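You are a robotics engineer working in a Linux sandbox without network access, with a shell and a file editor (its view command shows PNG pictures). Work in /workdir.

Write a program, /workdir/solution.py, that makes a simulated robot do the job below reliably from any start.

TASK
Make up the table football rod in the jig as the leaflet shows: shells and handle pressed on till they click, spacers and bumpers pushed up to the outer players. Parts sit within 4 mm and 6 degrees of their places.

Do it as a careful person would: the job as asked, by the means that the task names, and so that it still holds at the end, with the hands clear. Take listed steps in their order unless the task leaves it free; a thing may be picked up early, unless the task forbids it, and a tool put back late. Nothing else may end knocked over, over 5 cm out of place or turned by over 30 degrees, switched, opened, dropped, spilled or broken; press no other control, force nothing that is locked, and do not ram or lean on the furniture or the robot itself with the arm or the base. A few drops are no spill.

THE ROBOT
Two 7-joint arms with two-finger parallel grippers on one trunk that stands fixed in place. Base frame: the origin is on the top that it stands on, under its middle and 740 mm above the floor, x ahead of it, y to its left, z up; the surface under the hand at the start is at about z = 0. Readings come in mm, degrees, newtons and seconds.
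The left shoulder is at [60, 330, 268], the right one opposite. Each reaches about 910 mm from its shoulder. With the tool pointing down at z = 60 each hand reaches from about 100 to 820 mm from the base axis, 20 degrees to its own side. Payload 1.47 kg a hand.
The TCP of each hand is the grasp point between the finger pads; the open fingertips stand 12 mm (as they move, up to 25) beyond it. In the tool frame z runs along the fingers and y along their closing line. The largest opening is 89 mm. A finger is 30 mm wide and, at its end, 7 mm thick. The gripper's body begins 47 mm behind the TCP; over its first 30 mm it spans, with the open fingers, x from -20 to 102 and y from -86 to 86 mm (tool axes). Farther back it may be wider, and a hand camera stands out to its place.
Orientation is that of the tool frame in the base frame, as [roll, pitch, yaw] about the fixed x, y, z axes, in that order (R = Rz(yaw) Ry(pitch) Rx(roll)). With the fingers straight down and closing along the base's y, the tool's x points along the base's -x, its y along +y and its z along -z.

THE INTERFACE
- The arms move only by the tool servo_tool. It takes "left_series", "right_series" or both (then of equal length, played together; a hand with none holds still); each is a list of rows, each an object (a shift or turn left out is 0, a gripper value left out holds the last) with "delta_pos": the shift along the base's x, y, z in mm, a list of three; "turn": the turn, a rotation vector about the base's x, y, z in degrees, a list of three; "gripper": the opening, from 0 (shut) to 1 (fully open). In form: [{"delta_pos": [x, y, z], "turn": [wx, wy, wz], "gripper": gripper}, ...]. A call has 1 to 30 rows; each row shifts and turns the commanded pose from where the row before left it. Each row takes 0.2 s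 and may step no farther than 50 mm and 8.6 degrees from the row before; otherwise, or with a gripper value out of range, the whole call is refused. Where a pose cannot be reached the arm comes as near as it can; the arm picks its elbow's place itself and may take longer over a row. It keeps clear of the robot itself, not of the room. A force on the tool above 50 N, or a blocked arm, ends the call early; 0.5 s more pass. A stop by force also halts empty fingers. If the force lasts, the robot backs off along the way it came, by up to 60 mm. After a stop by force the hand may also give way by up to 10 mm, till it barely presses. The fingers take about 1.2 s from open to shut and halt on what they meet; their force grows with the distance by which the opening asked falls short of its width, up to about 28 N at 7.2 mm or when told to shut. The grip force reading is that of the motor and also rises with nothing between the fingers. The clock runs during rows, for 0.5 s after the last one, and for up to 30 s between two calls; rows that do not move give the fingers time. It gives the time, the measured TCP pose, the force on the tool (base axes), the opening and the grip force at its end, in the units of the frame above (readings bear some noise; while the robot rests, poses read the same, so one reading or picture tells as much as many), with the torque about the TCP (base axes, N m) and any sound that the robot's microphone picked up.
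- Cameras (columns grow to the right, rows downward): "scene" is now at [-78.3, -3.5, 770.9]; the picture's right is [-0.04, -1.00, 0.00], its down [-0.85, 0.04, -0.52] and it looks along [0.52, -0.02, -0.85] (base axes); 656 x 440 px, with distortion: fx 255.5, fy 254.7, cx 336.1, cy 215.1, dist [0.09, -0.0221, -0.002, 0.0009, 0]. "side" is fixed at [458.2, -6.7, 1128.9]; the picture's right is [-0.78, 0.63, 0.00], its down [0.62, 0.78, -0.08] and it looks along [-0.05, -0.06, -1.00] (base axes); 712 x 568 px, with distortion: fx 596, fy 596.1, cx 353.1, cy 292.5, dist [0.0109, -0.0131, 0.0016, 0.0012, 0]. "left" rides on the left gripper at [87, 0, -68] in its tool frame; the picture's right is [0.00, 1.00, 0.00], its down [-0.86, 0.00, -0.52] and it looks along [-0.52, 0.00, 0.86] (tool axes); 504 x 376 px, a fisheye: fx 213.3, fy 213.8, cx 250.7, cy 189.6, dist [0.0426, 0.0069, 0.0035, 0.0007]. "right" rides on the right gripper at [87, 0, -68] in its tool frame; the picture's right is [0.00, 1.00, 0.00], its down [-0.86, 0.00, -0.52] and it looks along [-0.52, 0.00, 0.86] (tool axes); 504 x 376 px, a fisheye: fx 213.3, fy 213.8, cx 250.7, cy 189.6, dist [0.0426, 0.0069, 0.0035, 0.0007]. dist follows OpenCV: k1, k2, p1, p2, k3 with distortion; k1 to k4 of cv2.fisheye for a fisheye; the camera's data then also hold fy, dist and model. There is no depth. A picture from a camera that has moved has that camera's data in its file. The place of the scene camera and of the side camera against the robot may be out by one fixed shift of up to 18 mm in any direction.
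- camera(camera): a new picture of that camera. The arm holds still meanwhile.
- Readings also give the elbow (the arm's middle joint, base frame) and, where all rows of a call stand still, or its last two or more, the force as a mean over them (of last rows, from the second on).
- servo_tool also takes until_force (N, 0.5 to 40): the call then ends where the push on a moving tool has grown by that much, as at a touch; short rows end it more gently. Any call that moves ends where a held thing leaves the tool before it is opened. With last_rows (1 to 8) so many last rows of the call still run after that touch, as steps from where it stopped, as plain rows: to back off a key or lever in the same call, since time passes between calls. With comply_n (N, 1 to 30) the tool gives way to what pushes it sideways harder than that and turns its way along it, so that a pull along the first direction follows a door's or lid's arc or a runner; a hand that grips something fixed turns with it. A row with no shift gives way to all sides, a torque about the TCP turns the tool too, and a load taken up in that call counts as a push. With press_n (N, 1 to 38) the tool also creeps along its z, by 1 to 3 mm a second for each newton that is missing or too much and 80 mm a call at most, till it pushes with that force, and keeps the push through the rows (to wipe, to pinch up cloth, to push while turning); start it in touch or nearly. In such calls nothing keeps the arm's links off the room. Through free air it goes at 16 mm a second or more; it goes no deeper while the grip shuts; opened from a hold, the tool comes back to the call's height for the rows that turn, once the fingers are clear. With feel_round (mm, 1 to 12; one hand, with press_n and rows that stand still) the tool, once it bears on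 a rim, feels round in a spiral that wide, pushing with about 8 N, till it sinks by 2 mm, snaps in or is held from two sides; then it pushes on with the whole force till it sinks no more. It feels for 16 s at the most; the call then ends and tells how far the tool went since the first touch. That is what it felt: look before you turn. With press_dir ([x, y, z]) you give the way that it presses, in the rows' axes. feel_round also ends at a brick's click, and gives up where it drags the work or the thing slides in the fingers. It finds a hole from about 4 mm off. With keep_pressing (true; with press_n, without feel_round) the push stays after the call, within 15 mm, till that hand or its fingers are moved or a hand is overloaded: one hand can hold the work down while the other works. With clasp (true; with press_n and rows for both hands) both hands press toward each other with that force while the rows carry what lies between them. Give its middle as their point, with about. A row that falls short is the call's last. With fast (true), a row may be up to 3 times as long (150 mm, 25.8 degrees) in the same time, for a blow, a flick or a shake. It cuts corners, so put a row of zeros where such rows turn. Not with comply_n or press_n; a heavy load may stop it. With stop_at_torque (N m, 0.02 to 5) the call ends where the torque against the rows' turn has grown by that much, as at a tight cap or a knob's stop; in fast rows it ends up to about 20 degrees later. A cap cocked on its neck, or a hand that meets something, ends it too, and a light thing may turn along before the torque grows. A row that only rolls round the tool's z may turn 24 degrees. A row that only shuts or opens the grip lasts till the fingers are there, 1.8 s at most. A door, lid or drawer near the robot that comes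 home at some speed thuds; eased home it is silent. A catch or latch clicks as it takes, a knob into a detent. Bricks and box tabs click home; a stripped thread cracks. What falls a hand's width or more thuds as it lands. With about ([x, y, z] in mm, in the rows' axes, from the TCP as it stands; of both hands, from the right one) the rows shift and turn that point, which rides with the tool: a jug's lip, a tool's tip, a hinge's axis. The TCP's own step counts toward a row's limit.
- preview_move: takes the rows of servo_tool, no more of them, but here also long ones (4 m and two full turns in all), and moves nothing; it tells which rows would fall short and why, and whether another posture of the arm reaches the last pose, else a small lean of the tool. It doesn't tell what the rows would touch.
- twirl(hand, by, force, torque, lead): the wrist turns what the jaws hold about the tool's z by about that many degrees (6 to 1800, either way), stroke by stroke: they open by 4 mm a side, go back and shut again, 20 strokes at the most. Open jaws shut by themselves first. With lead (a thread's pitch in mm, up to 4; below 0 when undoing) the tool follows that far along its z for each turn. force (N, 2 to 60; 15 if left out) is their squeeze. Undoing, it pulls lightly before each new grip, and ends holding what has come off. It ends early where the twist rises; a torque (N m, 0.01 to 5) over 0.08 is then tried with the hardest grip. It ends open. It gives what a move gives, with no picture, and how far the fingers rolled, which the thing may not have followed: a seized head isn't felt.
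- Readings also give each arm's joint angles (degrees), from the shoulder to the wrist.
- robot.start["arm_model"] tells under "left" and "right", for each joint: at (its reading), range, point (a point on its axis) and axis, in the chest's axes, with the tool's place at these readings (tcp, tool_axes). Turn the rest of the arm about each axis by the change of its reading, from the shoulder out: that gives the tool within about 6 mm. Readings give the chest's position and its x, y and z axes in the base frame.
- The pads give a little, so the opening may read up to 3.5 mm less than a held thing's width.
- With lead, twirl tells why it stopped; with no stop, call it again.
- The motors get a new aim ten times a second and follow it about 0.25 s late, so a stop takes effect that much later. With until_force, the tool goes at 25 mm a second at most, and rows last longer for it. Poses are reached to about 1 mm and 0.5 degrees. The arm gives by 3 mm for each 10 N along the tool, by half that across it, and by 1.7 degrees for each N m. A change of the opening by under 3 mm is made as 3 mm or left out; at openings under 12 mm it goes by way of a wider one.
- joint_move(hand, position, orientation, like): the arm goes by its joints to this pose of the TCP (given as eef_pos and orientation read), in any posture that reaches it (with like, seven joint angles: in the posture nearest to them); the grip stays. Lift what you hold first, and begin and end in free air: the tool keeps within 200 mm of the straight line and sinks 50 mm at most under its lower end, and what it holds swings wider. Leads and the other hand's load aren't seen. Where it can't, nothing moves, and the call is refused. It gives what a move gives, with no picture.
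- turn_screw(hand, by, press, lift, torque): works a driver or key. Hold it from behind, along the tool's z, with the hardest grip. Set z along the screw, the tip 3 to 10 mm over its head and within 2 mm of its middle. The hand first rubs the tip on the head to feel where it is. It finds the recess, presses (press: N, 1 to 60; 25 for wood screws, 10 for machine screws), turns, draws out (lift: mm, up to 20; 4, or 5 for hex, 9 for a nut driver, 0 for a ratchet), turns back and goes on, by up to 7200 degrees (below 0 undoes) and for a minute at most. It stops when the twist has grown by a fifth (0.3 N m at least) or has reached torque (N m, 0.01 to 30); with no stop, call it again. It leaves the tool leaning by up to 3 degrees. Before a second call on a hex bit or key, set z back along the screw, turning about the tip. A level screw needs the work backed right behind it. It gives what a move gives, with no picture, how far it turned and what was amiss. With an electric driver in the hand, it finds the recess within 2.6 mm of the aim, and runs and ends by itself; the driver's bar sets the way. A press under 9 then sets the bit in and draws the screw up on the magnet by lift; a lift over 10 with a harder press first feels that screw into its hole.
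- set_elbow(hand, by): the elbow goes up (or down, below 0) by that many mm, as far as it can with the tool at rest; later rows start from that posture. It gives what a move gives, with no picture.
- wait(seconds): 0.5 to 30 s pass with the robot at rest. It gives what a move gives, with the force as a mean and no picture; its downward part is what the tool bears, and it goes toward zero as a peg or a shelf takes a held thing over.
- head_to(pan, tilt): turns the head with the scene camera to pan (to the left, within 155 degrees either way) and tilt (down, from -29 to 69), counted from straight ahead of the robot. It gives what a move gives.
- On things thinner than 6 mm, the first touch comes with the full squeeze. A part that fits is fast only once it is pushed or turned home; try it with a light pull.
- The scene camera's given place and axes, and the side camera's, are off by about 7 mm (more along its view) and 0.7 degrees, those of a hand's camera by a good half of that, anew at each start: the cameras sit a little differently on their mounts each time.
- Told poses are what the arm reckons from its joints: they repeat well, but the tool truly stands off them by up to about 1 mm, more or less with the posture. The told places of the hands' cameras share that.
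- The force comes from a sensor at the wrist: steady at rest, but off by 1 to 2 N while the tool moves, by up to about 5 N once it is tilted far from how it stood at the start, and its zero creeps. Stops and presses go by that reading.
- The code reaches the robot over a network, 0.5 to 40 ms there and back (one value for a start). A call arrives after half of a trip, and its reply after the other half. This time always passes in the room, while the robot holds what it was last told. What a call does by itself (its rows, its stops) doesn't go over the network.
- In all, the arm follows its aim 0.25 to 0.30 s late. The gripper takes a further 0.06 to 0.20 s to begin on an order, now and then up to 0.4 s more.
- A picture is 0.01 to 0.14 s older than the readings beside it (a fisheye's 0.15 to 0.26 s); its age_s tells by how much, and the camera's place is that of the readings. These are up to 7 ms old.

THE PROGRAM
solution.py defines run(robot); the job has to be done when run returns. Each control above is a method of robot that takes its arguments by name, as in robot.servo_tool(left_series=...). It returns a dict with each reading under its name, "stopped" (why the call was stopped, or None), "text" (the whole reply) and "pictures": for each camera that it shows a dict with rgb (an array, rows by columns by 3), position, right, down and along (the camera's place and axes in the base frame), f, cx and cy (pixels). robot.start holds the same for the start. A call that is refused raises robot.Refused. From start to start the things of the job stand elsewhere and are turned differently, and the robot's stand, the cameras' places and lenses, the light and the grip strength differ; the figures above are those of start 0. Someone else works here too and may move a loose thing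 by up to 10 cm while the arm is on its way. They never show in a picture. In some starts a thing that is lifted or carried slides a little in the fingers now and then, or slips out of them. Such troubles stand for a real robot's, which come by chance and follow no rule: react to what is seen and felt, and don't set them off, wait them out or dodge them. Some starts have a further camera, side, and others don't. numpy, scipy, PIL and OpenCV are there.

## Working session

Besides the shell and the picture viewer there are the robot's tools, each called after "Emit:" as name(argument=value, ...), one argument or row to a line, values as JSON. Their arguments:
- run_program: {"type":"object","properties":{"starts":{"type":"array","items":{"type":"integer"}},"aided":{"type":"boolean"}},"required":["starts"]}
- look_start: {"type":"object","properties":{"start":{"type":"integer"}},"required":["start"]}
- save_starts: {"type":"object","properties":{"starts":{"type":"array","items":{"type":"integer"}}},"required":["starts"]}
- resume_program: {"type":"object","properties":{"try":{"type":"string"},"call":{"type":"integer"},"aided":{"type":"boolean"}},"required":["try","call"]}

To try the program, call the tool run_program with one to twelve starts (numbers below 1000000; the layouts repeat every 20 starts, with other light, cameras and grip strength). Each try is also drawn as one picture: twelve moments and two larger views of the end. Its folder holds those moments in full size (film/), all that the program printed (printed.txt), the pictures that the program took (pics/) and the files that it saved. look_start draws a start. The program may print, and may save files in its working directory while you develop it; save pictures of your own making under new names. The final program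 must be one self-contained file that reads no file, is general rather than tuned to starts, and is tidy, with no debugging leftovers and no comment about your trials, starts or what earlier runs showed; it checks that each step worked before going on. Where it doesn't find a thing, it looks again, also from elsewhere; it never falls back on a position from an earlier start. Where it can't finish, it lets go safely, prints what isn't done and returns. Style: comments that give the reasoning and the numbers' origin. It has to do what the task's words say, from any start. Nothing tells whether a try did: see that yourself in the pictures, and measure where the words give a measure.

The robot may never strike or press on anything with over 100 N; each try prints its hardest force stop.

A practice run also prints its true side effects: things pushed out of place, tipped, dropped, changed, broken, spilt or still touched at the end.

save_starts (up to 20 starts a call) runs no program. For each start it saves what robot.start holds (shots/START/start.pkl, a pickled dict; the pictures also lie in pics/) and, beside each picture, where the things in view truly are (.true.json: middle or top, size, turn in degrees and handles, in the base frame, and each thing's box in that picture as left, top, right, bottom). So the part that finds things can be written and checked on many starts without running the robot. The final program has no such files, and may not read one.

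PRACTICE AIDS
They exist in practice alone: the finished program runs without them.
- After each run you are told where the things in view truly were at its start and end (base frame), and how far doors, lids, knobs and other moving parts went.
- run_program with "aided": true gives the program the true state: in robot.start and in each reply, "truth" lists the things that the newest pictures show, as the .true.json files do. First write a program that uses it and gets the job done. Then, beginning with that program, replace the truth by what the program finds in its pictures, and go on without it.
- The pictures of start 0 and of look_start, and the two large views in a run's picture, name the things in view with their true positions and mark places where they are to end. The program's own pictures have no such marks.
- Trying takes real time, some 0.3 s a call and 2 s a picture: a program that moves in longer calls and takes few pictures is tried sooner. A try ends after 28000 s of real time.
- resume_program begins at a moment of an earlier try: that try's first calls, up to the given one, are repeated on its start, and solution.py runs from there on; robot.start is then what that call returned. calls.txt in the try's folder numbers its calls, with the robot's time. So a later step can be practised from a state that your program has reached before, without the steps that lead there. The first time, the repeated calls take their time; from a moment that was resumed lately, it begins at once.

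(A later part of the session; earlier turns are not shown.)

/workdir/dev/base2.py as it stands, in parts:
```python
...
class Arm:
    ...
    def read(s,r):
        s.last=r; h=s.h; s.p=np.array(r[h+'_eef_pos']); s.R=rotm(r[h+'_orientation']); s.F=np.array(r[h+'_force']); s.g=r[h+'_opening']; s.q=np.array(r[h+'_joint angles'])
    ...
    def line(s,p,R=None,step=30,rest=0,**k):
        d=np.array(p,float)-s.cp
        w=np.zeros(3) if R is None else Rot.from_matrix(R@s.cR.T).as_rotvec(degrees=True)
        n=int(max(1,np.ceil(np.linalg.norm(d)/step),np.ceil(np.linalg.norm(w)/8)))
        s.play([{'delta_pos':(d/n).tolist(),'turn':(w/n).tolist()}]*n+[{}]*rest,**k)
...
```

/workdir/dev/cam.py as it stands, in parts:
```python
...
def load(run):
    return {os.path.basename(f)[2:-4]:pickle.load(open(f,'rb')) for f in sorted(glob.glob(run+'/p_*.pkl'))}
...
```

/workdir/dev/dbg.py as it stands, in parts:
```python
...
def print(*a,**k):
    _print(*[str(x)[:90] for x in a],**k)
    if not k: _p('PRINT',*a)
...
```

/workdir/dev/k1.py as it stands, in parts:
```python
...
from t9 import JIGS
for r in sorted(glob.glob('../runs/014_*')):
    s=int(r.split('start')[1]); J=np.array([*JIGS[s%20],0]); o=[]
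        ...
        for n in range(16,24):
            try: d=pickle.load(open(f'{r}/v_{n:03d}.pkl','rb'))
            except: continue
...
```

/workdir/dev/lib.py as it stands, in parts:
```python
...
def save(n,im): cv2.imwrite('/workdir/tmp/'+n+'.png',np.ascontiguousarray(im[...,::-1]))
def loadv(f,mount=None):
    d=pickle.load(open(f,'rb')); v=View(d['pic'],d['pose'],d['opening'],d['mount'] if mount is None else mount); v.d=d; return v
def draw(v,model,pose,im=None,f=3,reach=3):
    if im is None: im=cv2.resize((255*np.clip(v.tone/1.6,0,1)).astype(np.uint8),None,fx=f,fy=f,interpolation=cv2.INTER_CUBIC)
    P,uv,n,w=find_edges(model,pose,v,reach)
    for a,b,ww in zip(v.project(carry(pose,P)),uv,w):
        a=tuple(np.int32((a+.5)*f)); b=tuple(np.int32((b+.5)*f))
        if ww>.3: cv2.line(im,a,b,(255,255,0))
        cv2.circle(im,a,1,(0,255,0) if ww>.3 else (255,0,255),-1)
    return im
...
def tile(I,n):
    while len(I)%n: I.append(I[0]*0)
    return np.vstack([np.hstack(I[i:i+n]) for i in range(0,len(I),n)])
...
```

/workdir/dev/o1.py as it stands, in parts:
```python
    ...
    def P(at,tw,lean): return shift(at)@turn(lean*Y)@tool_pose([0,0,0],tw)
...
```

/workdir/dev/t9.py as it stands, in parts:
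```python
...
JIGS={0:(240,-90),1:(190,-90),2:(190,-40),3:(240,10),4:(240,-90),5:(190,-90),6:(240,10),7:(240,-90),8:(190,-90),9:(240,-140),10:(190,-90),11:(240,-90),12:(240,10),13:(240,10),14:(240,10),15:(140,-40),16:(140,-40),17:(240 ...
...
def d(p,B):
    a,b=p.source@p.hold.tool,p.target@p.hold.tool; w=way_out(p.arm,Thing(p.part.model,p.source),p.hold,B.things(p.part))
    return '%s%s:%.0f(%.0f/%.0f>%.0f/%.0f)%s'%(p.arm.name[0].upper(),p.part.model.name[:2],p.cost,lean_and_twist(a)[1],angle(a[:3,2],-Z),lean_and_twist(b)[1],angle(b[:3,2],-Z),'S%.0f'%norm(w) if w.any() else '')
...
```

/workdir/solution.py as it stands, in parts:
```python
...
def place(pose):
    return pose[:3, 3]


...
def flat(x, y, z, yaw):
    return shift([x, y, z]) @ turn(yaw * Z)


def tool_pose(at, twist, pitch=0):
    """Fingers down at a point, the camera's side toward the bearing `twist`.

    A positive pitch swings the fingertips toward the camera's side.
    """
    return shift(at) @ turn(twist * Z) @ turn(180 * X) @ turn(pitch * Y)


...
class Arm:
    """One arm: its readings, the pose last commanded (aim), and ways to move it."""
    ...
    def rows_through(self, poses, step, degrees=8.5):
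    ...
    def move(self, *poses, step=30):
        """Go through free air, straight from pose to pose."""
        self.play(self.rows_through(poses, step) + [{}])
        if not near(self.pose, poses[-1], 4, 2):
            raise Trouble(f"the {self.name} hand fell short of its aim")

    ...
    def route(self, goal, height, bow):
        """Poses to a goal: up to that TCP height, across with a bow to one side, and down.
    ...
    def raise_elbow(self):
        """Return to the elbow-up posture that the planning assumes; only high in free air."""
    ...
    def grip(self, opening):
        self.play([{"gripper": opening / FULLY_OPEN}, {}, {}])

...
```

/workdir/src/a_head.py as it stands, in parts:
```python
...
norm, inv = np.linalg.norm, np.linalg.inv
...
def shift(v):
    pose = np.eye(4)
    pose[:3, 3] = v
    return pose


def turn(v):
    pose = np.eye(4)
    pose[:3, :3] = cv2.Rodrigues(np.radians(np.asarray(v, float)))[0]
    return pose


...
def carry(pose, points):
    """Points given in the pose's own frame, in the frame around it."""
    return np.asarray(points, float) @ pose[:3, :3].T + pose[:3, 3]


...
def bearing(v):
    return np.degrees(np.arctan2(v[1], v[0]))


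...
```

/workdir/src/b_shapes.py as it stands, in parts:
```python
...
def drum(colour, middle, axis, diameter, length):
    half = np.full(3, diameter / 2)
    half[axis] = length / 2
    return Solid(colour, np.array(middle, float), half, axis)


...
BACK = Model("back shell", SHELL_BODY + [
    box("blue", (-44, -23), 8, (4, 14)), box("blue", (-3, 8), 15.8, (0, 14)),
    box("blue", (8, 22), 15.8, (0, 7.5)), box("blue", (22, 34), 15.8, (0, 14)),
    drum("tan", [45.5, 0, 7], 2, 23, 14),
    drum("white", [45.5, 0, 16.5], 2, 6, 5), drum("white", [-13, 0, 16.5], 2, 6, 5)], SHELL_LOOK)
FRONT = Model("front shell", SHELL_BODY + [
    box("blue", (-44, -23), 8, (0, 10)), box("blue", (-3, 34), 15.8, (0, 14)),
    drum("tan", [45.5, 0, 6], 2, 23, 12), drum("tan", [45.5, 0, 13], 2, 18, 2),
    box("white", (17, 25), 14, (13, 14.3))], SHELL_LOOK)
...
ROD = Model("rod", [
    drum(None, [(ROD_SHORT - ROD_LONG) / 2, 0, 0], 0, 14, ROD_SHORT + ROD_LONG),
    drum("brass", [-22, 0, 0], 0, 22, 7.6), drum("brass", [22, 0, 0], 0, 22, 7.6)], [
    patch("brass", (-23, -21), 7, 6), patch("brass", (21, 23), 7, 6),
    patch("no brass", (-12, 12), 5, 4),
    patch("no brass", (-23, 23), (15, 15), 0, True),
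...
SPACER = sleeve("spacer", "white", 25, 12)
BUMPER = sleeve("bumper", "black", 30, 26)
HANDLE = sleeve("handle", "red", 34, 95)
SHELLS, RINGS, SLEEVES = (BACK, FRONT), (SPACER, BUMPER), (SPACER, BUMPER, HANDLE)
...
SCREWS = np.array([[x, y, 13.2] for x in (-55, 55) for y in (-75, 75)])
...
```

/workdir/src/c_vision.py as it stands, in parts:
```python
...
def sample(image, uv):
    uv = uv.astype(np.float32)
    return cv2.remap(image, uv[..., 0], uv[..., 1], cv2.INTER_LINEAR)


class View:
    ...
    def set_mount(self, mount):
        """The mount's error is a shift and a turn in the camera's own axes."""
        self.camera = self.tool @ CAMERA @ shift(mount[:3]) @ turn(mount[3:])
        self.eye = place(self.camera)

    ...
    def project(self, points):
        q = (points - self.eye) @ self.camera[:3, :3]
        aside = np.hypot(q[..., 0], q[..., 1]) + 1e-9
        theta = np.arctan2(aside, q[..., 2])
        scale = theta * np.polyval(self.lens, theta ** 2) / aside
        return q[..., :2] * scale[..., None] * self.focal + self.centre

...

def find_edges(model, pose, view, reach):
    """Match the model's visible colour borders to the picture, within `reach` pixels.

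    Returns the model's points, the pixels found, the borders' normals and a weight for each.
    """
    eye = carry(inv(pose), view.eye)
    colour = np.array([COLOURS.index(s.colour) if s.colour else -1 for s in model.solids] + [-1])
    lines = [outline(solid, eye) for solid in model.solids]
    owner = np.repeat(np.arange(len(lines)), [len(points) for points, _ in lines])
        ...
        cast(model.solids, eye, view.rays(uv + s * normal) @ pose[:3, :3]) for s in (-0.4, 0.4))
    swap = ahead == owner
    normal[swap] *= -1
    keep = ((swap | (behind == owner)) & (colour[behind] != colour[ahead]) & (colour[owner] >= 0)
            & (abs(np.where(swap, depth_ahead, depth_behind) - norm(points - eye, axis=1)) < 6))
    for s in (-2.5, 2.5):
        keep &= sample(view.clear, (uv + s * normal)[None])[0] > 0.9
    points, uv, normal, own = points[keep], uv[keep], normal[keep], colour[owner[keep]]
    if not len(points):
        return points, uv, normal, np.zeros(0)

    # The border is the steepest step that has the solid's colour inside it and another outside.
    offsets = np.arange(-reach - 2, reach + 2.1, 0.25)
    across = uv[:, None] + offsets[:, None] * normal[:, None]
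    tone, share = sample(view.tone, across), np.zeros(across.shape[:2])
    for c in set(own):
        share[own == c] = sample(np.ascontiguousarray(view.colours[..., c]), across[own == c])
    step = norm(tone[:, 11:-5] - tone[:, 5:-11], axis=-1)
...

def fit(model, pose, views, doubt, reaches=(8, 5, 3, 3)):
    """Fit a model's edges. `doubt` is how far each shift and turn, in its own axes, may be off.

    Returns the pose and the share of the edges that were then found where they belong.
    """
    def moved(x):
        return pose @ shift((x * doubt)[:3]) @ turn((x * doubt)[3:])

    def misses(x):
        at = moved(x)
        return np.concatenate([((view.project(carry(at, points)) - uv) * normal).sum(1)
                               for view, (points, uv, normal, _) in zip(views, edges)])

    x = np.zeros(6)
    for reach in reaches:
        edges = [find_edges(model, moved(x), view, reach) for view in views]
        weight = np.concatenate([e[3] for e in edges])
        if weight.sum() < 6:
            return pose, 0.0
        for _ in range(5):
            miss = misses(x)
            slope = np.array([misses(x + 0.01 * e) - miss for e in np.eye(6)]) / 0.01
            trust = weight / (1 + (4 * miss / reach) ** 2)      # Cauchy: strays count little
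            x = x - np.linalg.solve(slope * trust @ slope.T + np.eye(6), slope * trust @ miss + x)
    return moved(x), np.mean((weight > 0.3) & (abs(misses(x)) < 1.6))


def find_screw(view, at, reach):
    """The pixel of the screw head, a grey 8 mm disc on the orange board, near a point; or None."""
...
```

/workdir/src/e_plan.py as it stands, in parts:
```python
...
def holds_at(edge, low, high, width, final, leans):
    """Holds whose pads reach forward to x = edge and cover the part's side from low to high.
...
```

```bash
cd /workdir/dev; cat > o2.py <<'E'
from lib import *
np.set_printoptions(precision=0)
AM=pickle.load(open('../shots/15/start.pkl','rb'))['arm_model']
def fk(h,q):
    m=AM[h]; T=np.eye(4); P=[]
    for a,p,ax,x in zip(m['at'],m['point'],m['axis'],q):
        P.append(carry(T,p)); T=T@shift(p)@turn((x-a)*np.array(ax))@shift(-np.array(p))
    P.append(carry(T,m['tcp'])); P=np.array(P)+268*Z
    return dict(col=(P[0]*[1,1,0],P[0]),up=(P[0],P[3]),fore=(P[3],P[4]),wr=(P[4],P[6]),hand=(P[6],P[7]))
def sd(a,b):
    A=np.linspace(*a,41);B=np.linspace(*b,41); D=norm(A[:,None]-B,axis=-1); i,j=np.unravel_index(D.argmin(),D.shape); return D.min(),i/40,j/40
if __name__=='__main__':
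  o=pickle.load(open('../runs/018_start15/o.pkl','rb')); first=1
  for tag,fw,r in o:
    if tag in('go','err'): print(tag,fw,[l[:200] for l in r.split('\n') if 'reach' in l or 'stopped' in l]); continue
    msg=[l for l in r['text'].split('\n') if 'reach' in l]
    if not fw:
        if msg: print('   BACK',msg[0][60:200])
        continue
    if first and msg: print(msg); first=0
    a,b=fk('right',r['right_joint angles']),fk('left',r['left_joint angles'])
    if tag=='pole': b=dict(pole=(0*Z,750*Z))
    if tag=='own': b=dict(col=a['col'],up=a['up']); a={k:a[k] for k in('wr','hand')}
    D=sorted([(*sd(a[i],b[j]),i,j) for i in a for j in b])[:3]
    print(tag,np.array(r['right_eef_pos']),np.array(r['right_orientation']),*['%s-%s %.0f(%.1f,%.1f)'%(i,j,d,u,v) for d,u,v,i,j in D],msg[0].split('(')[1][:48] if msg and '(' in msg[0] else msg)
E
python3 o2.py
```

```text
["right hand out of reach, approached as far as the arm can: row 6 (row 6: the arm would meet the robot's body; short by 7.0 mm and 0.0 degrees)"]
other [192. 330.  76.] [-180.    0.   -0.] hand-col 133(0.0,0.8) wr-col 133(1.0,0.8) wr-up 138(0.8,0.0) row 6: the arm would meet the robot's body; shor
other [220. 330.  75.] [-180.    0.   90.] hand-col 160(1.0,0.3) wr-col 160(1.0,0.8) wr-up 165(0.8,0.0) row 4: the arm would meet the robot's body; shor
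other [242. 330.  75.] [180.  -0. 179.] hand-col 182(1.0,0.3) wr-col 182(1.0,0.8) wr-up 185(0.8,0.0) row 3: the arm would meet the robot's body; shor
go the right hand fell short of its aim ['right hand out of reach, approached as far as the arm can: row 7 (row 7: the arm is stretched; short by 2.0 mm and 4.0 degrees)']
other [208. 329. 198.] [-178.   -5.  153.] hand-col 148(1.0,0.8) hand-up 153(0.6,0.0) wr-up 169(1.0,0.2) row 5: the arm would meet the other arm; short b
go the right hand fell short of its aim ['right hand out of reach, approached as far as the arm can: row 1 (row 1: the arm is stretched; short by 31.0 mm and 0.0 degrees)']
other [194. 329.  87.] [-160.   -0.   90.] hand-col 134(1.0,0.3) wr-col 185(1.0,0.8) hand-up 187(0.2,0.0) row 6: the arm would meet the robot's body; shor
other [197. 250.  75.] [-180.    0.    0.] hand-col 159(1.0,0.3) wr-col 159(1.0,0.8) hand-up 165(0.0,0.0) row 6: the arm would meet the other arm; short b
other [197. 250.  75.] [180.   0. 179.] hand-col 158(1.0,0.3) wr-col 158(1.0,0.8) hand-up 164(0.0,0.0) row 6: the arm would meet the other arm; short b
go the right hand fell short of its aim ['right hand out of reach, approached as far as the arm can: row 5 (row 5: the arm would meet the other arm; short by 8.0 mm and 0.0 degrees)']
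other [269. 251.  83.] [-180.  -20.   -0.] hand-col 176(0.0,0.8) wr-col 176(1.0,0.8) wr-up 181(0.9,0.0) row 1: the arm would meet the other arm; short b
go the right hand fell short of its aim ['right hand out of reach, approached as far as the arm can: row 11 (row 11: the arm is stretched; short by 8.0 mm and 4.0 degrees)']
other [198. 348. 200.] [174.  -4.  57.] wr-up 125(0.6,0.3) hand-up 128(0.0,0.2) hand-col 129(0.4,1.0) row 6: the arm would meet the other arm; short b
   BACK ow 5 (row 5: the arm is stretched; short by 14.0 mm and 3.0 degrees)
go the right hand fell short of its aim ['right hand out of reach, approached as far as the arm can: row 1 (row 1: the arm is stretched; short by 12.0 mm and 0.0 degrees)']
other [212. 368. 166.] [176.  -2.  69.] wr-up 140(0.3,0.3) fore-up 142(1.0,0.4) hand-up 147(0.2,0.0) row 2: the arm would meet the other arm; short b
   BACK ow 2 (row 2: the arm is stretched; short by 15.0 mm and 4.0 degrees)
go the right hand fell short of its aim ['right hand out of reach, approached as far as the arm can: row 1 (row 1: the arm is stretched; short by 12.0 mm and 0.0 degrees)']
other [201. 368. 166.] [178.  -2.  72.] wr-up 139(0.4,0.3) hand-up 142(0.3,0.0) hand-col 142(0.3,1.0) row 2: the arm would meet the other arm; short b
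   BACK ow 1 (row 1: the arm is stretched; short by 8.0 mm and 1.0 degrees)
go the right hand fell short of its aim ['right hand out of reach, approached as far as the arm can: row 1 (row 1: the arm is stretched; short by 30.0 mm and 0.0 degrees)']
other [198. 370. 169.] [179.  -2.  72.] wr-up 137(0.3,0.3) fore-up 140(1.0,0.5) hand-up 141(0.3,0.0) row 1: the arm would meet the other arm; short b
pole [ 54.  -0. 100.] [180.   0.   0.] hand-pole 53(0.1,0.3) wr-pole 53(0.9,0.3) fore-pole 90(1.0,0.5) row 11: the arm would meet the robot's body; sho
pole [ 89.  -1. 100.] [180.  -0.  90.] wr-pole 89(0.9,0.3) hand-pole 89(0.1,0.3) fore-pole 112(1.0,0.5) row 9: the arm would meet the robot's body; shor
pole [106.   1. 100.] [-180.    0.  179.] wr-pole 105(0.9,0.3) hand-pole 106(0.1,0.3) fore-pole 125(1.0,0.5) row 7: the arm would meet the robot's body; shor
pole [ 89.   0. 100.] [-180.  -20.    0.] wr-pole 37(0.9,0.3) hand-pole 38(0.0,0.3) fore-pole 77(1.0,0.5) row 9: the arm would meet the robot's body; shor
pole [ 44.  70. 100.] [-180.   -0.    0.] wr-pole 45(0.1,0.5) fore-pole 47(1.0,0.5) hand-pole 82(0.0,0.3) row 12: the arm would meet the robot's body; sho
pole [ 30. 140. 100.] [-180.    0.    0.] fore-pole 48(0.8,0.5) wr-pole 77(0.0,0.5) hand-pole 143(0.1,0.3) []
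pole [ 30. -70. 100.] [-180.    0.   90.] hand-pole 76(0.1,0.3) wr-pole 77(1.0,0.3) fore-pole 148(1.0,0.5) []
own [ 203. -330.   60.] [-165.   -0.   90.] wr-up 142(0.0,0.0) wr-col 142(0.0,1.0) hand-col 143(1.0,0.2) row 5: the arm would meet the robot's body; shor
own [ 197. -330.   59.] [-150.    0.   90.] hand-col 138(1.0,0.2) wr-up 200(0.1,0.0) wr-col 200(0.1,1.0) row 5: the arm would meet the robot's body; shor
own [ 190. -329.   60.] [-135.   -0.   90.] hand-col 130(1.0,0.2) wr-col 236(1.0,0.6) hand-up 239(0.6,0.0) row 6: the arm would meet the robot's body; shor
own [ 147. -330.   60.] [180.  30.  -0.] hand-col 86(1.0,0.2) wr-up 149(0.2,0.0) wr-col 149(0.2,1.0) row 9: the arm would meet the robot's body; shor
own [ 175. -330.   62.] [-164.  -26.  147.] hand-col 115(1.0,0.2) wr-up 176(0.2,0.0) wr-col 176(0.2,1.0) row 7: the arm would meet the robot's body; shor
own [ 171. -260.   61.] [-151.    0.   89.] hand-col 132(1.0,0.2) wr-up 183(0.1,0.0) wr-col 183(0.1,1.0) row 7: the arm would meet the robot's body; shor
own [ 160. -260.   59.] [-135.   -0.   90.] hand-col 122(1.0,0.2) wr-col 218(1.0,0.6) wr-up 227(0.3,0.0) row 8: the arm would meet the robot's body; shor
own [ 189. -329.   60.] [135.   0. -90.] hand-col 129(1.0,0.2) wr-col 235(1.0,0.6) hand-up 239(0.6,0.0) row 6: the arm would meet the robot's body; shor
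```

```bash
cd /workdir; cat > dev/o3.py <<'E'
import re
def run(robot):
    L,R=Arm(robot,'left'),Arm(robot,'right')
    def go(a,p): a.move(*a.route(p,200,0*X)[:-1],step=45); a.raise_elbow(); a.move(p)
    for a in (L,R): a.move(shift([330,280*a.side,300]-place(a.aim))@a.aim); a.raise_elbow()
    go(L,tool_pose([400,520,330],0))
    for tw in (0,180):
        def P(x,spin,lean):
            h=holds_at(3.5,-8.5,0,25,True,(lean,))[tw//180]
            return flat(x,-322,38,90)@turn(spin*X)@h.tool
        go(R,shift(130*Z)@P(250,45,0))
        for op in (89,36,25):
            R.grip(op); o=[]
            for lean in (0,25):
              for spin in (15,30,45,55,65):
                rows=R.rows_through([shift(130*Z)@P(210,spin,lean)]+[P(x,spin,lean) for x in range(210,125,-3)],np.inf,np.inf)
                t=robot.preview_move(right_series=rows)['text']
                m=re.search(r'short: row (\d+)',t)
                o.append('%d/%d:%s'%(spin,lean,(210-3*(int(m.group(1))-3),'b' if 'body' in t else '?') if m else '<126'))
            print(tw,op,*o)
    print(t[:400])
E
cat src/[a-e]*.py dev/o3.py > solution.py
```

```text
(no output)
```

Emit:
run_program(
  starts=[15],
  aided=true,
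)

```text
start 15: the program ran to its end; ended at 43 s after 77 calls; force stops 0; side effects: none; picture: runs/019_start15/film.png
truly, at the start (base frame, mm): player back shell middle [361.0, 347.0, 10.0], turned 42.0 degrees; player back shell middle [351.0, 143.0, 10.0], turned 55.0 degrees; player back shell middle [259.0, 414.0, 10.0], turned 15.0 degrees; steel rod middle [245.0, -68.0, 30.0], turned 0.0 degrees; nylon spacer middle [324.0, -9.0, 22.0], turned 90.0 degrees; rubber bumper middle [323.0, -64.0, 25.0], turned 90.0 degrees; nylon spacer middle [321.0, -284.0, 22.0], turned 90.0 degrees; rubber bumper middle [321.0, -339.0, 25.0], turned 90.0 degrees; player front shell middle [196.0, -340.0, 7.0], turned -31.0 degrees; player front shell middle [476.0, -490.0, 7.0], turned 28.0 degrees; player front shell middle [152.0, -479.0, 7.0], turned 35.0 degrees; rod handle middle [322.0, -176.0, 27.0], turned -90.0 degrees; leaflet middle [535.0, -97.0, 133.0], turned -88.0 degrees; grooved batten middle [322.0, -174.0, 6.0], turned -90.0 degrees; rod rest middle [246.0, -65.0, 16.0], turned -90.0 degrees
truly, at the end (base frame, mm): player back shell middle [361.0, 347.0, 10.0], turned 42.0 degrees; player back shell middle [351.0, 143.0, 10.0], turned 55.0 degrees; player back shell middle [259.0, 414.0, 10.0], turned 15.0 degrees; steel rod middle [245.0, -68.0, 30.0], turned 0.0 degrees; nylon spacer middle [324.0, -9.0, 22.0], turned 90.0 degrees; rubber bumper middle [323.0, -64.0, 25.0], turned 90.0 degrees; nylon spacer middle [321.0, -284.0, 22.0], turned 90.0 degrees; rubber bumper middle [321.0, -339.0, 25.0], turned 90.0 degrees; player front shell middle [196.0, -340.0, 7.0], turned -31.0 degrees; player front shell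 middle [476.0, -490.0, 7.0], turned 28.0 degrees; player front shell middle [152.0, -479.0, 7.0], turned 35.0 degrees; rod handle middle [322.0, -176.0, 27.0], turned -90.0 degrees; grooved batten middle [322.0, -174.0, 6.0], turned -90.0 degrees; rod rest middle [246.0, -65.0, 16.0], turned -90.0 degrees; leaflet middle [535.0, -97.0, 133.0], turned -88.0 degrees
0 89 15/0:(195, 'b') 30/0:(189, 'b') 45/0:(174, 'b') 55/0:(168, 'b') 65/0:(159, 'b') 15/25:(195, 'b') 30/25:(186, 'b') 45/25:(177, 'b') 55/25:(168, 'b') 65/25:(159, 'b')
0 36 15/0:(180, 'b') 30/0:(171, 'b') 45/0:(165, 'b') 55/0:(162, 'b') 65/0:(159, 'b') 15/25:(177, 'b') 30/25:(168, 'b') 45/25:(165, 'b') 55/25:(162, 'b') 65/25:(159, 'b')
0 25 15/0:(177, 'b') 30/0:(165, 'b') 45/0:(162, 'b') 55/0:(159, 'b') 65/0:(159, 'b') 15/25:(174, 'b') 30/25:(165, 'b') 45/25:(162, 'b') 55/25:(159, 'b') 65/25:(159, 'b')
180 89 15/0:(195, 'b') 30/0:(189, 'b') 45/0:(177, 'b') 55/0:(168, 'b') 65/0:(159, 'b') 15/25:(195, 'b') 30/25:(186, 'b') 45/25:(177, 'b') 55/25:(168, 'b') 65/25:(159, 'b')
180 36 15/0:(180, 'b') 30/0:(171, 'b') 45/0:(165, 'b') 55/0:(162, 'b') 65/0:(159, 'b') 15/25:(177, 'b') 30/25:(168, 'b') 45/25:(165, 'b') 55/25:(162, 'b') 65/25:(159, 'b')
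180 25 15/0:(177, 'b') 30/0:(165, 'b') 45/0:(162, 'b') 55/0:(159, 'b') 65/0:(159, 'b') 15/25:(174, 'b') 30/25:(165, 'b') 45/25:(162, 'b') 55/25:(159, 'b') 65/25:(159, 'b')
right hand would fall short: row 20, 21, 22, 23, 24, 25, 26, 27, 28, 29, 30 (row 20: the arm would meet the robot's body; short by 3.0 mm and 0.0 degrees; no clear posture reaches the last pose from here)
```

```bash
cd /workdir
cd dev; cat > k2.py <<'E'
from lib import *
from t9 import JIGS
def cal(views,jig,zs=0.05):
    def pose_of(x): return jig@flat(x[6],x[7],0,x[8])
    def misses(x):
        for view in views: view.set_mount(x[:6])
        screws=carry(pose_of(x),SCREWS)
        return np.concatenate([view.project(screws[i])-uv for view,i,uv in seen])
    x=np.zeros(9); D=np.array([4,4,5,.5,.5,.5,20,20,5])
    for reach in (18,4):
        seen=[(view,i,find_screw(view,screw,reach)) for view in views for i,screw in enumerate(carry(pose_of(x),SCREWS))]
        seen=[s for s in seen if s[2] is not None]
        sig=np.repeat([np.hypot(.25,KIN*213/norm(v.eye-carry(jig,SCREWS[i]))) for v,i,_ in seen],2)
        for scale in (30,10,3,2,2):
            m=misses(x)/sig; J=np.array([misses(x+.01*D*e)/sig-m for e in np.eye(9)])/.01
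            w=1/(1+(m/scale)**2); H=J*w@J.T+np.eye(9); x=x-D*np.linalg.solve(H,J*w@m+x/D)
        m=misses(x)
    return x,pose_of(x),len(seen),np.median(abs(m)),np.sqrt(np.diag(inv(H)))*D
R={}
for r in sorted(glob.glob('../runs/014_*')):
    s=int(r.split('start')[1]); J=flat(*JIGS[s%20],0,0); V=[loadv(f'{r}/v_{n:03d}.pkl',np.zeros(6)) for n in range(22)]
    for h in('right','left'):
        o=[]
        for KIN,idx in ((.3,range(4,16)),(.3,range(22)),(.05,range(22))):
            W=[V[i] for i in idx if V[i].d['hand']==h]
            for v in W: v.set_mount(np.zeros(6))
            x,p,n,m,sd=cal(W,J@flat(2,-2,0,1)); e=np.r_[(place(p)-place(J))[:2],bearing(p[:3,0])]; R.setdefault((KIN,len(W)),[]).append(e); o+=[e,n,'%.2f'%m]
            if (KIN,len(idx))==(.3,22): R[s,h]=x[:6]; xx=x[:6]
        print(s,h[0],*o,xx.round(1))
print(sd)
for k in R:
    if not isinstance(k[1],str): print(k,np.sqrt(np.mean(np.square(R[k]),0)))
pickle.dump(R,open('../tmp/mounts.pkl','wb'))
E
python3 k2.py
```

```text
1 r [-0.57 -0.17 -0.1 ] 21 0.12 [-0.58 -0.18  0.07] 34 0.12 [-0.58 -0.2   0.07] 34 0.11 [-0.9 -2.3 -0.6 -0.2  0.3 -0.2]
1 l [-0.45 -0.1  -0.34] 21 0.12 [-0.46 -0.19 -0.02] 34 0.19 [-0.42 -0.15 -0.04] 34 0.20 [ 3.2 -2.6 -3.3  0.   0.1  0.2]
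10 r [ 0.04  0.43 -0.02] 22 0.17 [-0.07  0.37  0.  ] 35 0.17 [-0.03  0.41  0.  ] 35 0.18 [-2.   1.   3.   0.   0.6  0.2]
10 l [-0.11  0.09  0.13] 22 0.11 [-0.15  0.12 -0.03] 34 0.09 [-0.1   0.11 -0.01] 34 0.08 [ 1.   5.1 -2.  -0.5  0.2  0.3]
11 r [-0.29  0.38 -0.21] 22 0.09 [-0.32  0.41  0.  ] 36 0.16 [-0.29  0.41 -0.01] 36 0.15 [ 1.   0.1  1.8 -0.4  0.6  0. ]
11 l [ 0.08 -0.1   0.12] 21 0.10 [ 0.05 -0.12  0.09] 35 0.14 [ 0.07 -0.13  0.08] 35 0.12 [ 1.8  2.7 -4.   0.2 -0.2 -0.1]
12 r [ 0.05 -0.48  0.02] 22 0.27 [ 0.1  -0.42 -0.12] 34 0.16 [ 0.19 -0.43 -0.12] 34 0.16 [ 2.   1.8 -4.4 -0.1 -0.   0.2]
12 l [ 0.35 -0.24 -0.04] 21 0.14 [ 0.26 -0.27 -0.12] 34 0.19 [ 0.26 -0.23 -0.14] 34 0.18 [ 2.7 -0.5 -3.8 -0.2 -0.5 -0.1]
14 r [-0.26  0.36 -0.08] 21 0.24 [-0.21  0.3  -0.02] 33 0.17 [-0.25  0.22 -0.01] 33 0.16 [-1.7 -0.9  4.8  0.1 -0.4 -0. ]
14 l [ 0.46 -0.36  0.16] 21 0.10 [ 0.46 -0.39  0.06] 35 0.15 [ 0.49 -0.39  0.07] 35 0.14 [-0.3 -1.2 -5.6 -0.1  0.4  0. ]
15 r [0.06 0.18 0.15] 22 0.19 [0.07 0.16 0.05] 36 0.16 [0.1  0.15 0.02] 36 0.14 [-1.1 -0.5  4.1  0.3  0.1  0.5]
15 l [-0.57 -0.04 -0.26] 22 0.17 [-0.57  0.   -0.  ] 36 0.23 [-0.58 -0.07 -0.  ] 36 0.22 [-2.5  0.2  0.5  0.1 -0.2 -0.1]
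16 r [-0.25 -0.09 -0.18] 23 0.22 [-0.22 -0.03 -0.03] 37 0.15 [-0.19 -0.02 -0.01] 37 0.15 [ 2.2 -1.   2.5 -0.4  0.1 -0.1]
16 l [-0.15  0.01  0.23] 22 0.15 [-0.2   0.02 -0.02] 36 0.15 [-0.17  0.04 -0.  ] 36 0.15 [-1.4 -2.9  3.4 -0.6 -0.   0.1]
17 r [ 0.64 -0.33 -0.1 ] 21 0.16 [ 0.69 -0.29 -0.11] 33 0.16 [ 0.68 -0.36 -0.11] 33 0.16 [-1.1 -1.1 -2.1 -0.5 -0.2  0. ]
17 l [-0.29 -0.14  0.08] 21 0.14 [-0.32 -0.05 -0.03] 37 0.14 [-0.27 -0.01 -0.02] 37 0.13 [ 0.  -1.  -3.5 -0.1 -0.5 -0.4]
2 r [-0.43  0.1   0.14] 21 0.20 [-0.41  0.2   0.04] 35 0.15 [-0.36  0.21  0.04] 35 0.17 [-5.1  0.6 -2.3 -0.5 -0.5 -0.1]
2 l [-0.07 -0.38  0.09] 20 0.16 [-0.1  -0.36  0.04] 33 0.13 [-0.11 -0.37  0.04] 33 0.13 [ 0.7  0.1 -1.8 -0.   0.   0.2]
3 r [-0.54 -0.1  -0.29] 21 0.19 [-0.55  0.03 -0.09] 33 0.19 [-0.52  0.   -0.09] 33 0.17 [-2.2  0.3 -2.3 -0.1  0.  -0. ]
3 l [-0.06 -0.1   0.22] 20 0.18 [-0.06 -0.13  0.09] 33 0.15 [-0.13 -0.21  0.08] 33 0.15 [ 1.4 -3.   1.1 -0.4 -0.   0.3]
5 r [-0.15  0.22 -0.26] 22 0.14 [-0.19  0.26 -0.01] 35 0.13 [-0.18  0.23 -0.01] 35 0.13 [-1.8  1.3 -1.5 -0.5  0.5 -0.2]
5 l [ 0.18 -0.5  -0.68] 21 0.19 [ 0.22 -0.65 -0.11] 33 0.16 [ 0.08 -0.57 -0.14] 33 0.16 [-1.2 -2.2 -5.5 -0.1  0.1 -0.1]
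9 r [0.74 0.59 0.27] 22 0.20 [ 0.84  0.68 -0.07] 36 0.21 [ 0.77  0.69 -0.08] 36 0.19 [ 1.   0.1  6.9 -0.1 -0.5  0.1]
9 l [-0.24 -0.22 -0.31] 21 0.17 [-0.22 -0.31 -0.25] 31 0.16 [-0.22 -0.25 -0.23] 31 0.17 [ 0.1  4.4 13.  -0.4  0.4  0. ]
[0.23 0.16 0.13 0.04 0.07 0.05 0.07 0.07 0.07]
(0.3, 6) [0.36 0.29 0.23]
(0.3, 11) [0.37 0.31 0.08]
(0.05, 11) [0.36 0.3  0.08]
```

```bash
cd /workdir/dev; cat > ds.py <<'E'
# data set of fits with the truth
from lib import *
M={m.name:m for m in (BACK,FRONT,ROD,SPACER,BUMPER,HANDLE)}
KEY={BACK:'back',FRONT:'front',ROD:'steel',SPACER:'spacer',BUMPER:'bumper',HANDLE:'handle'}
CEN={ROD:[-32.5,0,0],BACK:[0,0,9.5],FRONT:[0,0,7.2]}
def true_pose(m,p,truth):
    c0=np.array(CEN.get(m,[0,0,0.])); c=carry(p,c0)
    T=[x for x in truth if KEY[m] in x['name']]
    if not T: return None,None
    x=min(T,key=lambda x:norm(x['centre']-c)); q=p.copy()
    if m in SHELLS: q=flat(0,0,0,x['yaw']+90)
    q[:3,3]=x['centre']-q[:3,:3]@c0
    return q,x
def build(pat='014_*'):
    MT=pickle.load(open('../tmp/mounts.pkl','rb')); D=[]
    for r in sorted(glob.glob('../runs/'+pat)):
        s=int(r.split('start')[1]); prev=None
        for who,name,pose,vs,res,share in pickle.load(open(r+'/fits.pkl','rb')):
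            f=f'{r}/v_{vs[-1]:03d}.pkl'; d=pickle.load(open(f,'rb')); m=M[name]
            q,x=true_pose(m,pose,d['truth'])
            w=who+('2' if who==prev=='sight' else ''); prev=who
            if q is None or norm(place(q)-place(pose))>16: continue
            if m in SHELLS and x['tilt']==0 and abs(q[2,3])<.8: q[2,3]=0
            if m is BACK and w=='confirm' and abs(q[2,3]-24)<.8: q[2,3]=24
            D.append(dict(who=w,name=name,f=f,mount=MT.get((s,d['hand'])) if '014_' in r else None,prior=pose,true=q,tilt=x['tilt'],s=s,n=vs[-1]))
    return D
if __name__=='__main__':
    D=build(); pickle.dump(D,open('../tmp/ds.pkl','wb'))
    from collections import Counter; print(Counter((d['name'],d['who']) for d in D))
    I=[]
    for name in M:
        S=[d for d in D if d['name']==name and d['who']=='sight2' and d['tilt'] in(0,90,88)]
        for d in (S[0],S[-1]):
            v=loadv(d['f'],d['mount']); im=draw(v,M[name],d['true'],f=2); c=v.project(carry(v.tool,[10,0,15]))*2
            I.append(cv2.getRectSubPix(im,(260,460),(float(c[0]),float(c[1])-40)))
    save('v',tile(I,6))
E
python3 ds.py
```

```text
Counter({('back shell', 'locate'): 49, ('back shell', 'sight'): 48, ('front shell', 'locate'): 46, ('front shell', 'sight'): 46, ('front shell', 'sight2'): 39, ('back shell', 'sight2'): 33, ('back shell', 'confirm'): 33, ('front shell', 'confirm'): 21, ('bumper', 'locate'): 13, ('bumper', 'sight'): 13, ('bumper', 'sight2'): 13, ('rod', 'locate'): 10, ('rod', 'sight'): 10, ('rod', 'sight2'): 10, ('rod', 'confirm'): 10, ('spacer', 'locate'): 9, ('spacer', 'sight'): 9, ('spacer', 'sight2'): 9, ('spacer', 'confirm'): 9, ('bumper', 'confirm'): 8, ('handle', 'locate'): 4, ('handle', 'sight'): 4, ('handle', 'sight2'): 4})
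```

View /workdir/tmp/v.png

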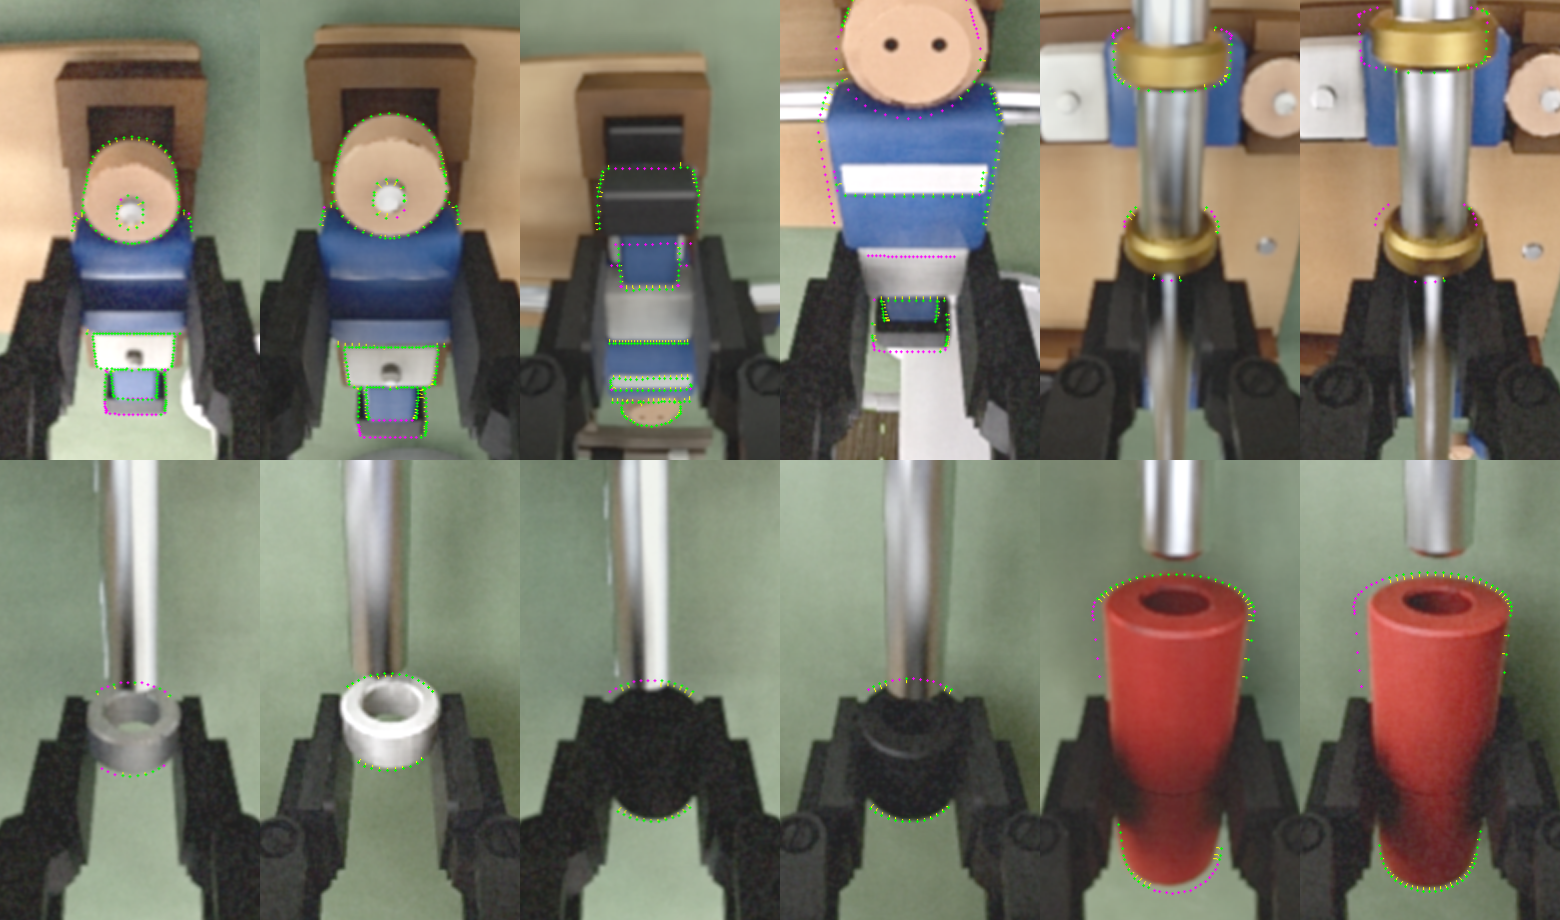

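```bash
cd /workdir/dev; cat > m1.py <<'E'
from ds import *
D=pickle.load(open('../tmp/ds.pkl','rb'))
I=[]
def rect(v,pose,z=0,hx=65,hy=28,c=.125):
    g=np.stack(np.meshgrid(np.arange(-hx,hx,c),np.arange(hy,-hy,-c),[z]),-1)[:,:,0]
    im=sample(pic(v),v.project(carry(pose,g)))
    for x in range(-60,61,10): cv2.line(im,(int((x+hx)/c),0),(int((x+hx)/c),10+10*(x==0)),(255,255,0))
    for y in (-17,-15,15,17): im[int((hy-y)/c),::8]=(255,255,0)
    return im
for d in [d for d in D if d['name']=='handle' and d['who']=='locate'][:2]: I.append(rect(loadv(d['f'],d['mount']),d['true']))
for r,n in (('014_start3',7),('014_start10',7)):
    v=loadv(f'../runs/{r}/v_{n:03d}.pkl',pickle.load(open('../tmp/mounts.pkl','rb'))[int(r[9:]),'right']); t=[x for x in v.d['truth'] if 'handle' in x['name']][0]; print(t)
    I.append(rect(v,flat(*t['centre'],t['yaw']+180)))
save('v',tile(I,2)[::2,::2])
E
python3 m1.py
```

```text
{'name': 'rod handle', 'centre': [479.0, -2.0, 27.0], 'size': [34.0, 34.0, 95.0], 'yaw': -100.0, 'tilt': 89, 'foot_top_z': [9.0, 45.0]}
{'name': 'rod handle', 'centre': [405.0, -149.0, 27.0], 'size': [34.0, 34.0, 95.0], 'yaw': -88.0, 'tilt': 89, 'foot_top_z': [9.0, 45.0]}
```

View /workdir/tmp/v.png

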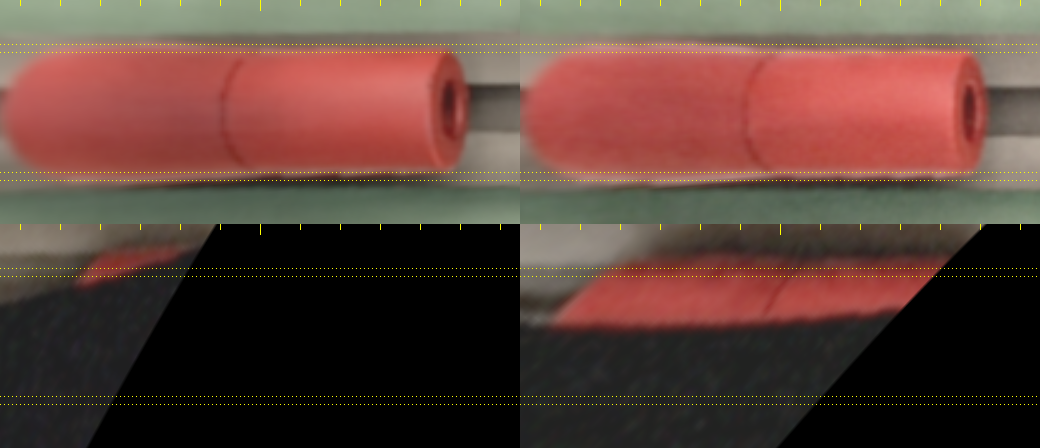

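```bash
cd /workdir/dev; cat > m2.py <<'E'
from ds import *
import inspect
src=open('../src/c_vision.py').read(); a=src.index('def find_edges'); b=src.index('def fit(')
exec(src[a:b].replace('def find_edges','def fe').replace('    if not len(points):\n','    global OWN; OWN=owner[keep]\n    if not len(points):\n'))
D=pickle.load(open('../tmp/ds.pkl','rb'))
HANDLE.solids=[drum('red',[-22.5,0,0],0,33.5,50),drum('red',[25,0,0],0,30.5,45)]
for name in sys.argv[1:]:
    m=M[name]; S=[d for d in D if d['name']==name and d['tilt'] in(0,88,89,90)]
    if len(S)>90: S=[S[i] for i in np.random.default_rng(0).permutation(len(S))[:90]]
    V=[loadv(d['f'],d['mount']) for d in S]; sol0=list(m.solids); n=len(sol0); th=np.zeros((n,5)); X6=np.zeros((len(S),6)); SG=np.array([.5,.5,.4,.3,.3,.4])
    if m in SLEEVES: SG[3:]=[.01,.7,1]
    def basis(s):
        # middle x, middle z, three sizes
        B=np.zeros((5,2,3)); B[0,0,0]=1; B[1,0,2]=m in SHELLS
        if s.axis is None: B[2:,1]=np.eye(3)
        else: B[2,1,s.axis]=1; B[3,1]=np.arange(3)!=s.axis
        if m in RINGS: B[0]=0
        return B
    Bs=np.array([basis(s) for s in sol0])
    for it,reach in enumerate((6,4,3,3)):
        H=np.eye(5*n)/.5**2*5; g=H@th.ravel(); st=[]; rs=[]
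        for k,(d,v) in enumerate(zip(S,V)):
            P=lambda x:d['true']@shift((x*SG)[:3])@turn((x*SG)[3:])
            pts,uv,nr,w=fe(m,P(X6[k]),v,reach); own=OWN
            if w.sum()<5: st.append(None); continue
            f=lambda x,p:((v.project(carry(P(x),p))-uv)*nr).sum(1)
            r=f(X6[k],pts); w=w/(1+(3*r/reach)**2)*.3
            Jx=np.array([f(X6[k]+.01*e,pts)-r for e in np.eye(6)])/.01
            G=np.array([f(X6[k],pts+.01*e)-r for e in np.eye(3)]).T/.01
            u=(pts-np.array([s.middle for s in m.solids])[own])/np.array([s.half for s in m.solids])[own]
            Jt=np.zeros((len(pts),n,5)); Jt[np.arange(len(pts)),own]=((Bs[own][:,:,0]+Bs[own][:,:,1]*u[:,None])*G[:,None]).sum(-1); Jt=Jt.reshape(len(pts),-1).T
            A=inv(Jx*w@Jx.T+np.eye(6)); C=Jt*w@Jx.T; bx=Jx*w@r+X6[k]
            H+=Jt*w@Jt.T-C@A@C.T; g+=Jt*w@r-C@A@bx; st.append((A,C,bx)); rs.append(np.average(abs(r),weights=w))
        dt=-np.linalg.solve(H,g); th+=dt.reshape(n,5)
        for k,s in enumerate(st):
            if s: X6[k]-=s[0]@(s[2]+s[1].T@dt)
        m.solids=[s._replace(middle=s.middle+t@B[:,0],half=s.half+t@B[:,1]) for s,t,B in zip(sol0,th,Bs)]
        print(name,it,'%.2f'%np.mean(rs),(X6*SG).mean(0),(X6*SG).std(0)) if it in(0,3) else 0
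    for a,s in zip(sol0,m.solids): print('  ',s.colour,s.axis,'x %.1f %.1f y %.1f z %.1f %.1f'%(s.middle[0]-s.half[0],s.middle[0]+s.half[0],s.half[1],s.middle[2]-s.half[2],s.middle[2]+s.half[2]))
    pickle.dump([tuple(s) for s in m.solids],open(f'../tmp/sol_{name[:2]}.pkl','wb'))
E
export OMP_NUM_THREADS=1; (python3 m2.py 'back shell' spacer bumper > ../tmp/a.txt & python3 m2.py 'front shell' rod handle > ../tmp/b.txt; wait); cat ../tmp/a.txt ../tmp/b.txt
```

```text
back shell 0 0.79 [-0.   -0.11  0.    0.   -0.01 -0.04] [0.34 0.35 0.27 0.04 0.12 0.2 ]
back shell 3 0.33 [-0.02 -0.13  0.    0.   -0.02 -0.05] [0.39 0.42 0.25 0.04 0.1  0.22]
   black None x -55.9 -44.3 y 11.8 z -0.1 13.9
   white None x -22.9 -3.1 y 12.9 z 0.1 13.6
   blue None x -44.3 -22.8 y 8.1 z 4.0 13.7
   blue None x -3.0 8.3 y 15.7 z 0.0 13.5
   blue None x 8.1 22.0 y 16.1 z 0.0 7.5
   blue None x 22.1 32.9 y 15.5 z 0.4 14.3
   tan 2 x 34.0 56.9 y 11.5 z 1.1 13.6
   white 2 x 42.9 48.2 y 2.6 z 15.8 17.8
   white 2 x -15.8 -10.1 y 2.8 z 14.0 18.8
spacer 0 0.93 [-0.06  0.06  0.04 -0.   -0.02 -0.  ] [0.21 0.3  0.11 0.   0.09 0.09]
spacer 3 0.36 [-0.04  0.06  0.02 -0.   -0.02 -0.  ] [0.2  0.28 0.11 0.   0.06 0.06]
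   white 0 x -5.5 5.5 y 12.6 z -12.6 12.6
bumper 0 1.28 [ 0.02 -0.02 -0.06 -0.   -0.02  0.01] [0.23 0.22 0.13 0.   0.05 0.09]
bumper 3 0.38 [-0.03  0.01 -0.03 -0.   -0.02  0.01] [0.22 0.25 0.14 0.   0.04 0.07]
   black 0 x -12.2 12.2 y 14.6 z -14.6 14.6
front shell 0 0.83 [-0.03 -0.02 -0.    0.   -0.01 -0.01] [0.36 0.37 0.24 0.04 0.09 0.21]
front shell 3 0.31 [-0.05 -0.04  0.    0.   -0.01 -0.02] [0.42 0.45 0.23 0.03 0.1  0.21]
   black None x -56.4 -43.8 y 11.6 z 0.4 13.5
   white None x -23.1 -2.7 y 13.0 z -0.0 13.5
   blue None x -44.0 -23.3 y 7.8 z 0.0 10.0
   blue None x -2.6 32.9 y 15.7 z 0.2 13.6
   tan 2 x 34.2 57.3 y 11.6 z 0.6 11.3
   tan 2 x 36.6 54.6 y 9.0 z 12.0 14.0
   white None x 16.5 24.2 y 13.8 z 14.3 14.4
rod 0 1.37 [-0.01 -0.3  -0.02 -0.   -0.01 -0.01] [0.27 0.31 0.09 0.   0.03 0.11]
rod 3 0.52 [-0.01 -0.33 -0.02 -0.   -0.01 -0.02] [0.31 0.36 0.09 0.   0.02 0.09]
   None 0 x -300.0 235.0 y 7.0 z -7.0 7.0
   brass 0 x -24.7 -18.6 y 10.5 z -10.5 10.5
   brass 0 x 18.4 24.7 y 10.5 z -10.5 10.5
handle 0 1.06 [ 0.11 -0.17 -0.19 -0.   -0.48 -0.5 ] [0.24 0.21 0.16 0.   0.19 0.51]
handle 3 0.35 [ 0.11 -0.22 -0.19 -0.   -0.5  -0.54] [0.27 0.22 0.15 0.   0.16 0.63]
   red 0 x -46.4 2.5 y 16.4 z -16.4 16.4
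   red 0 x 2.5 46.9 y 15.5 z -15.5 15.5
```

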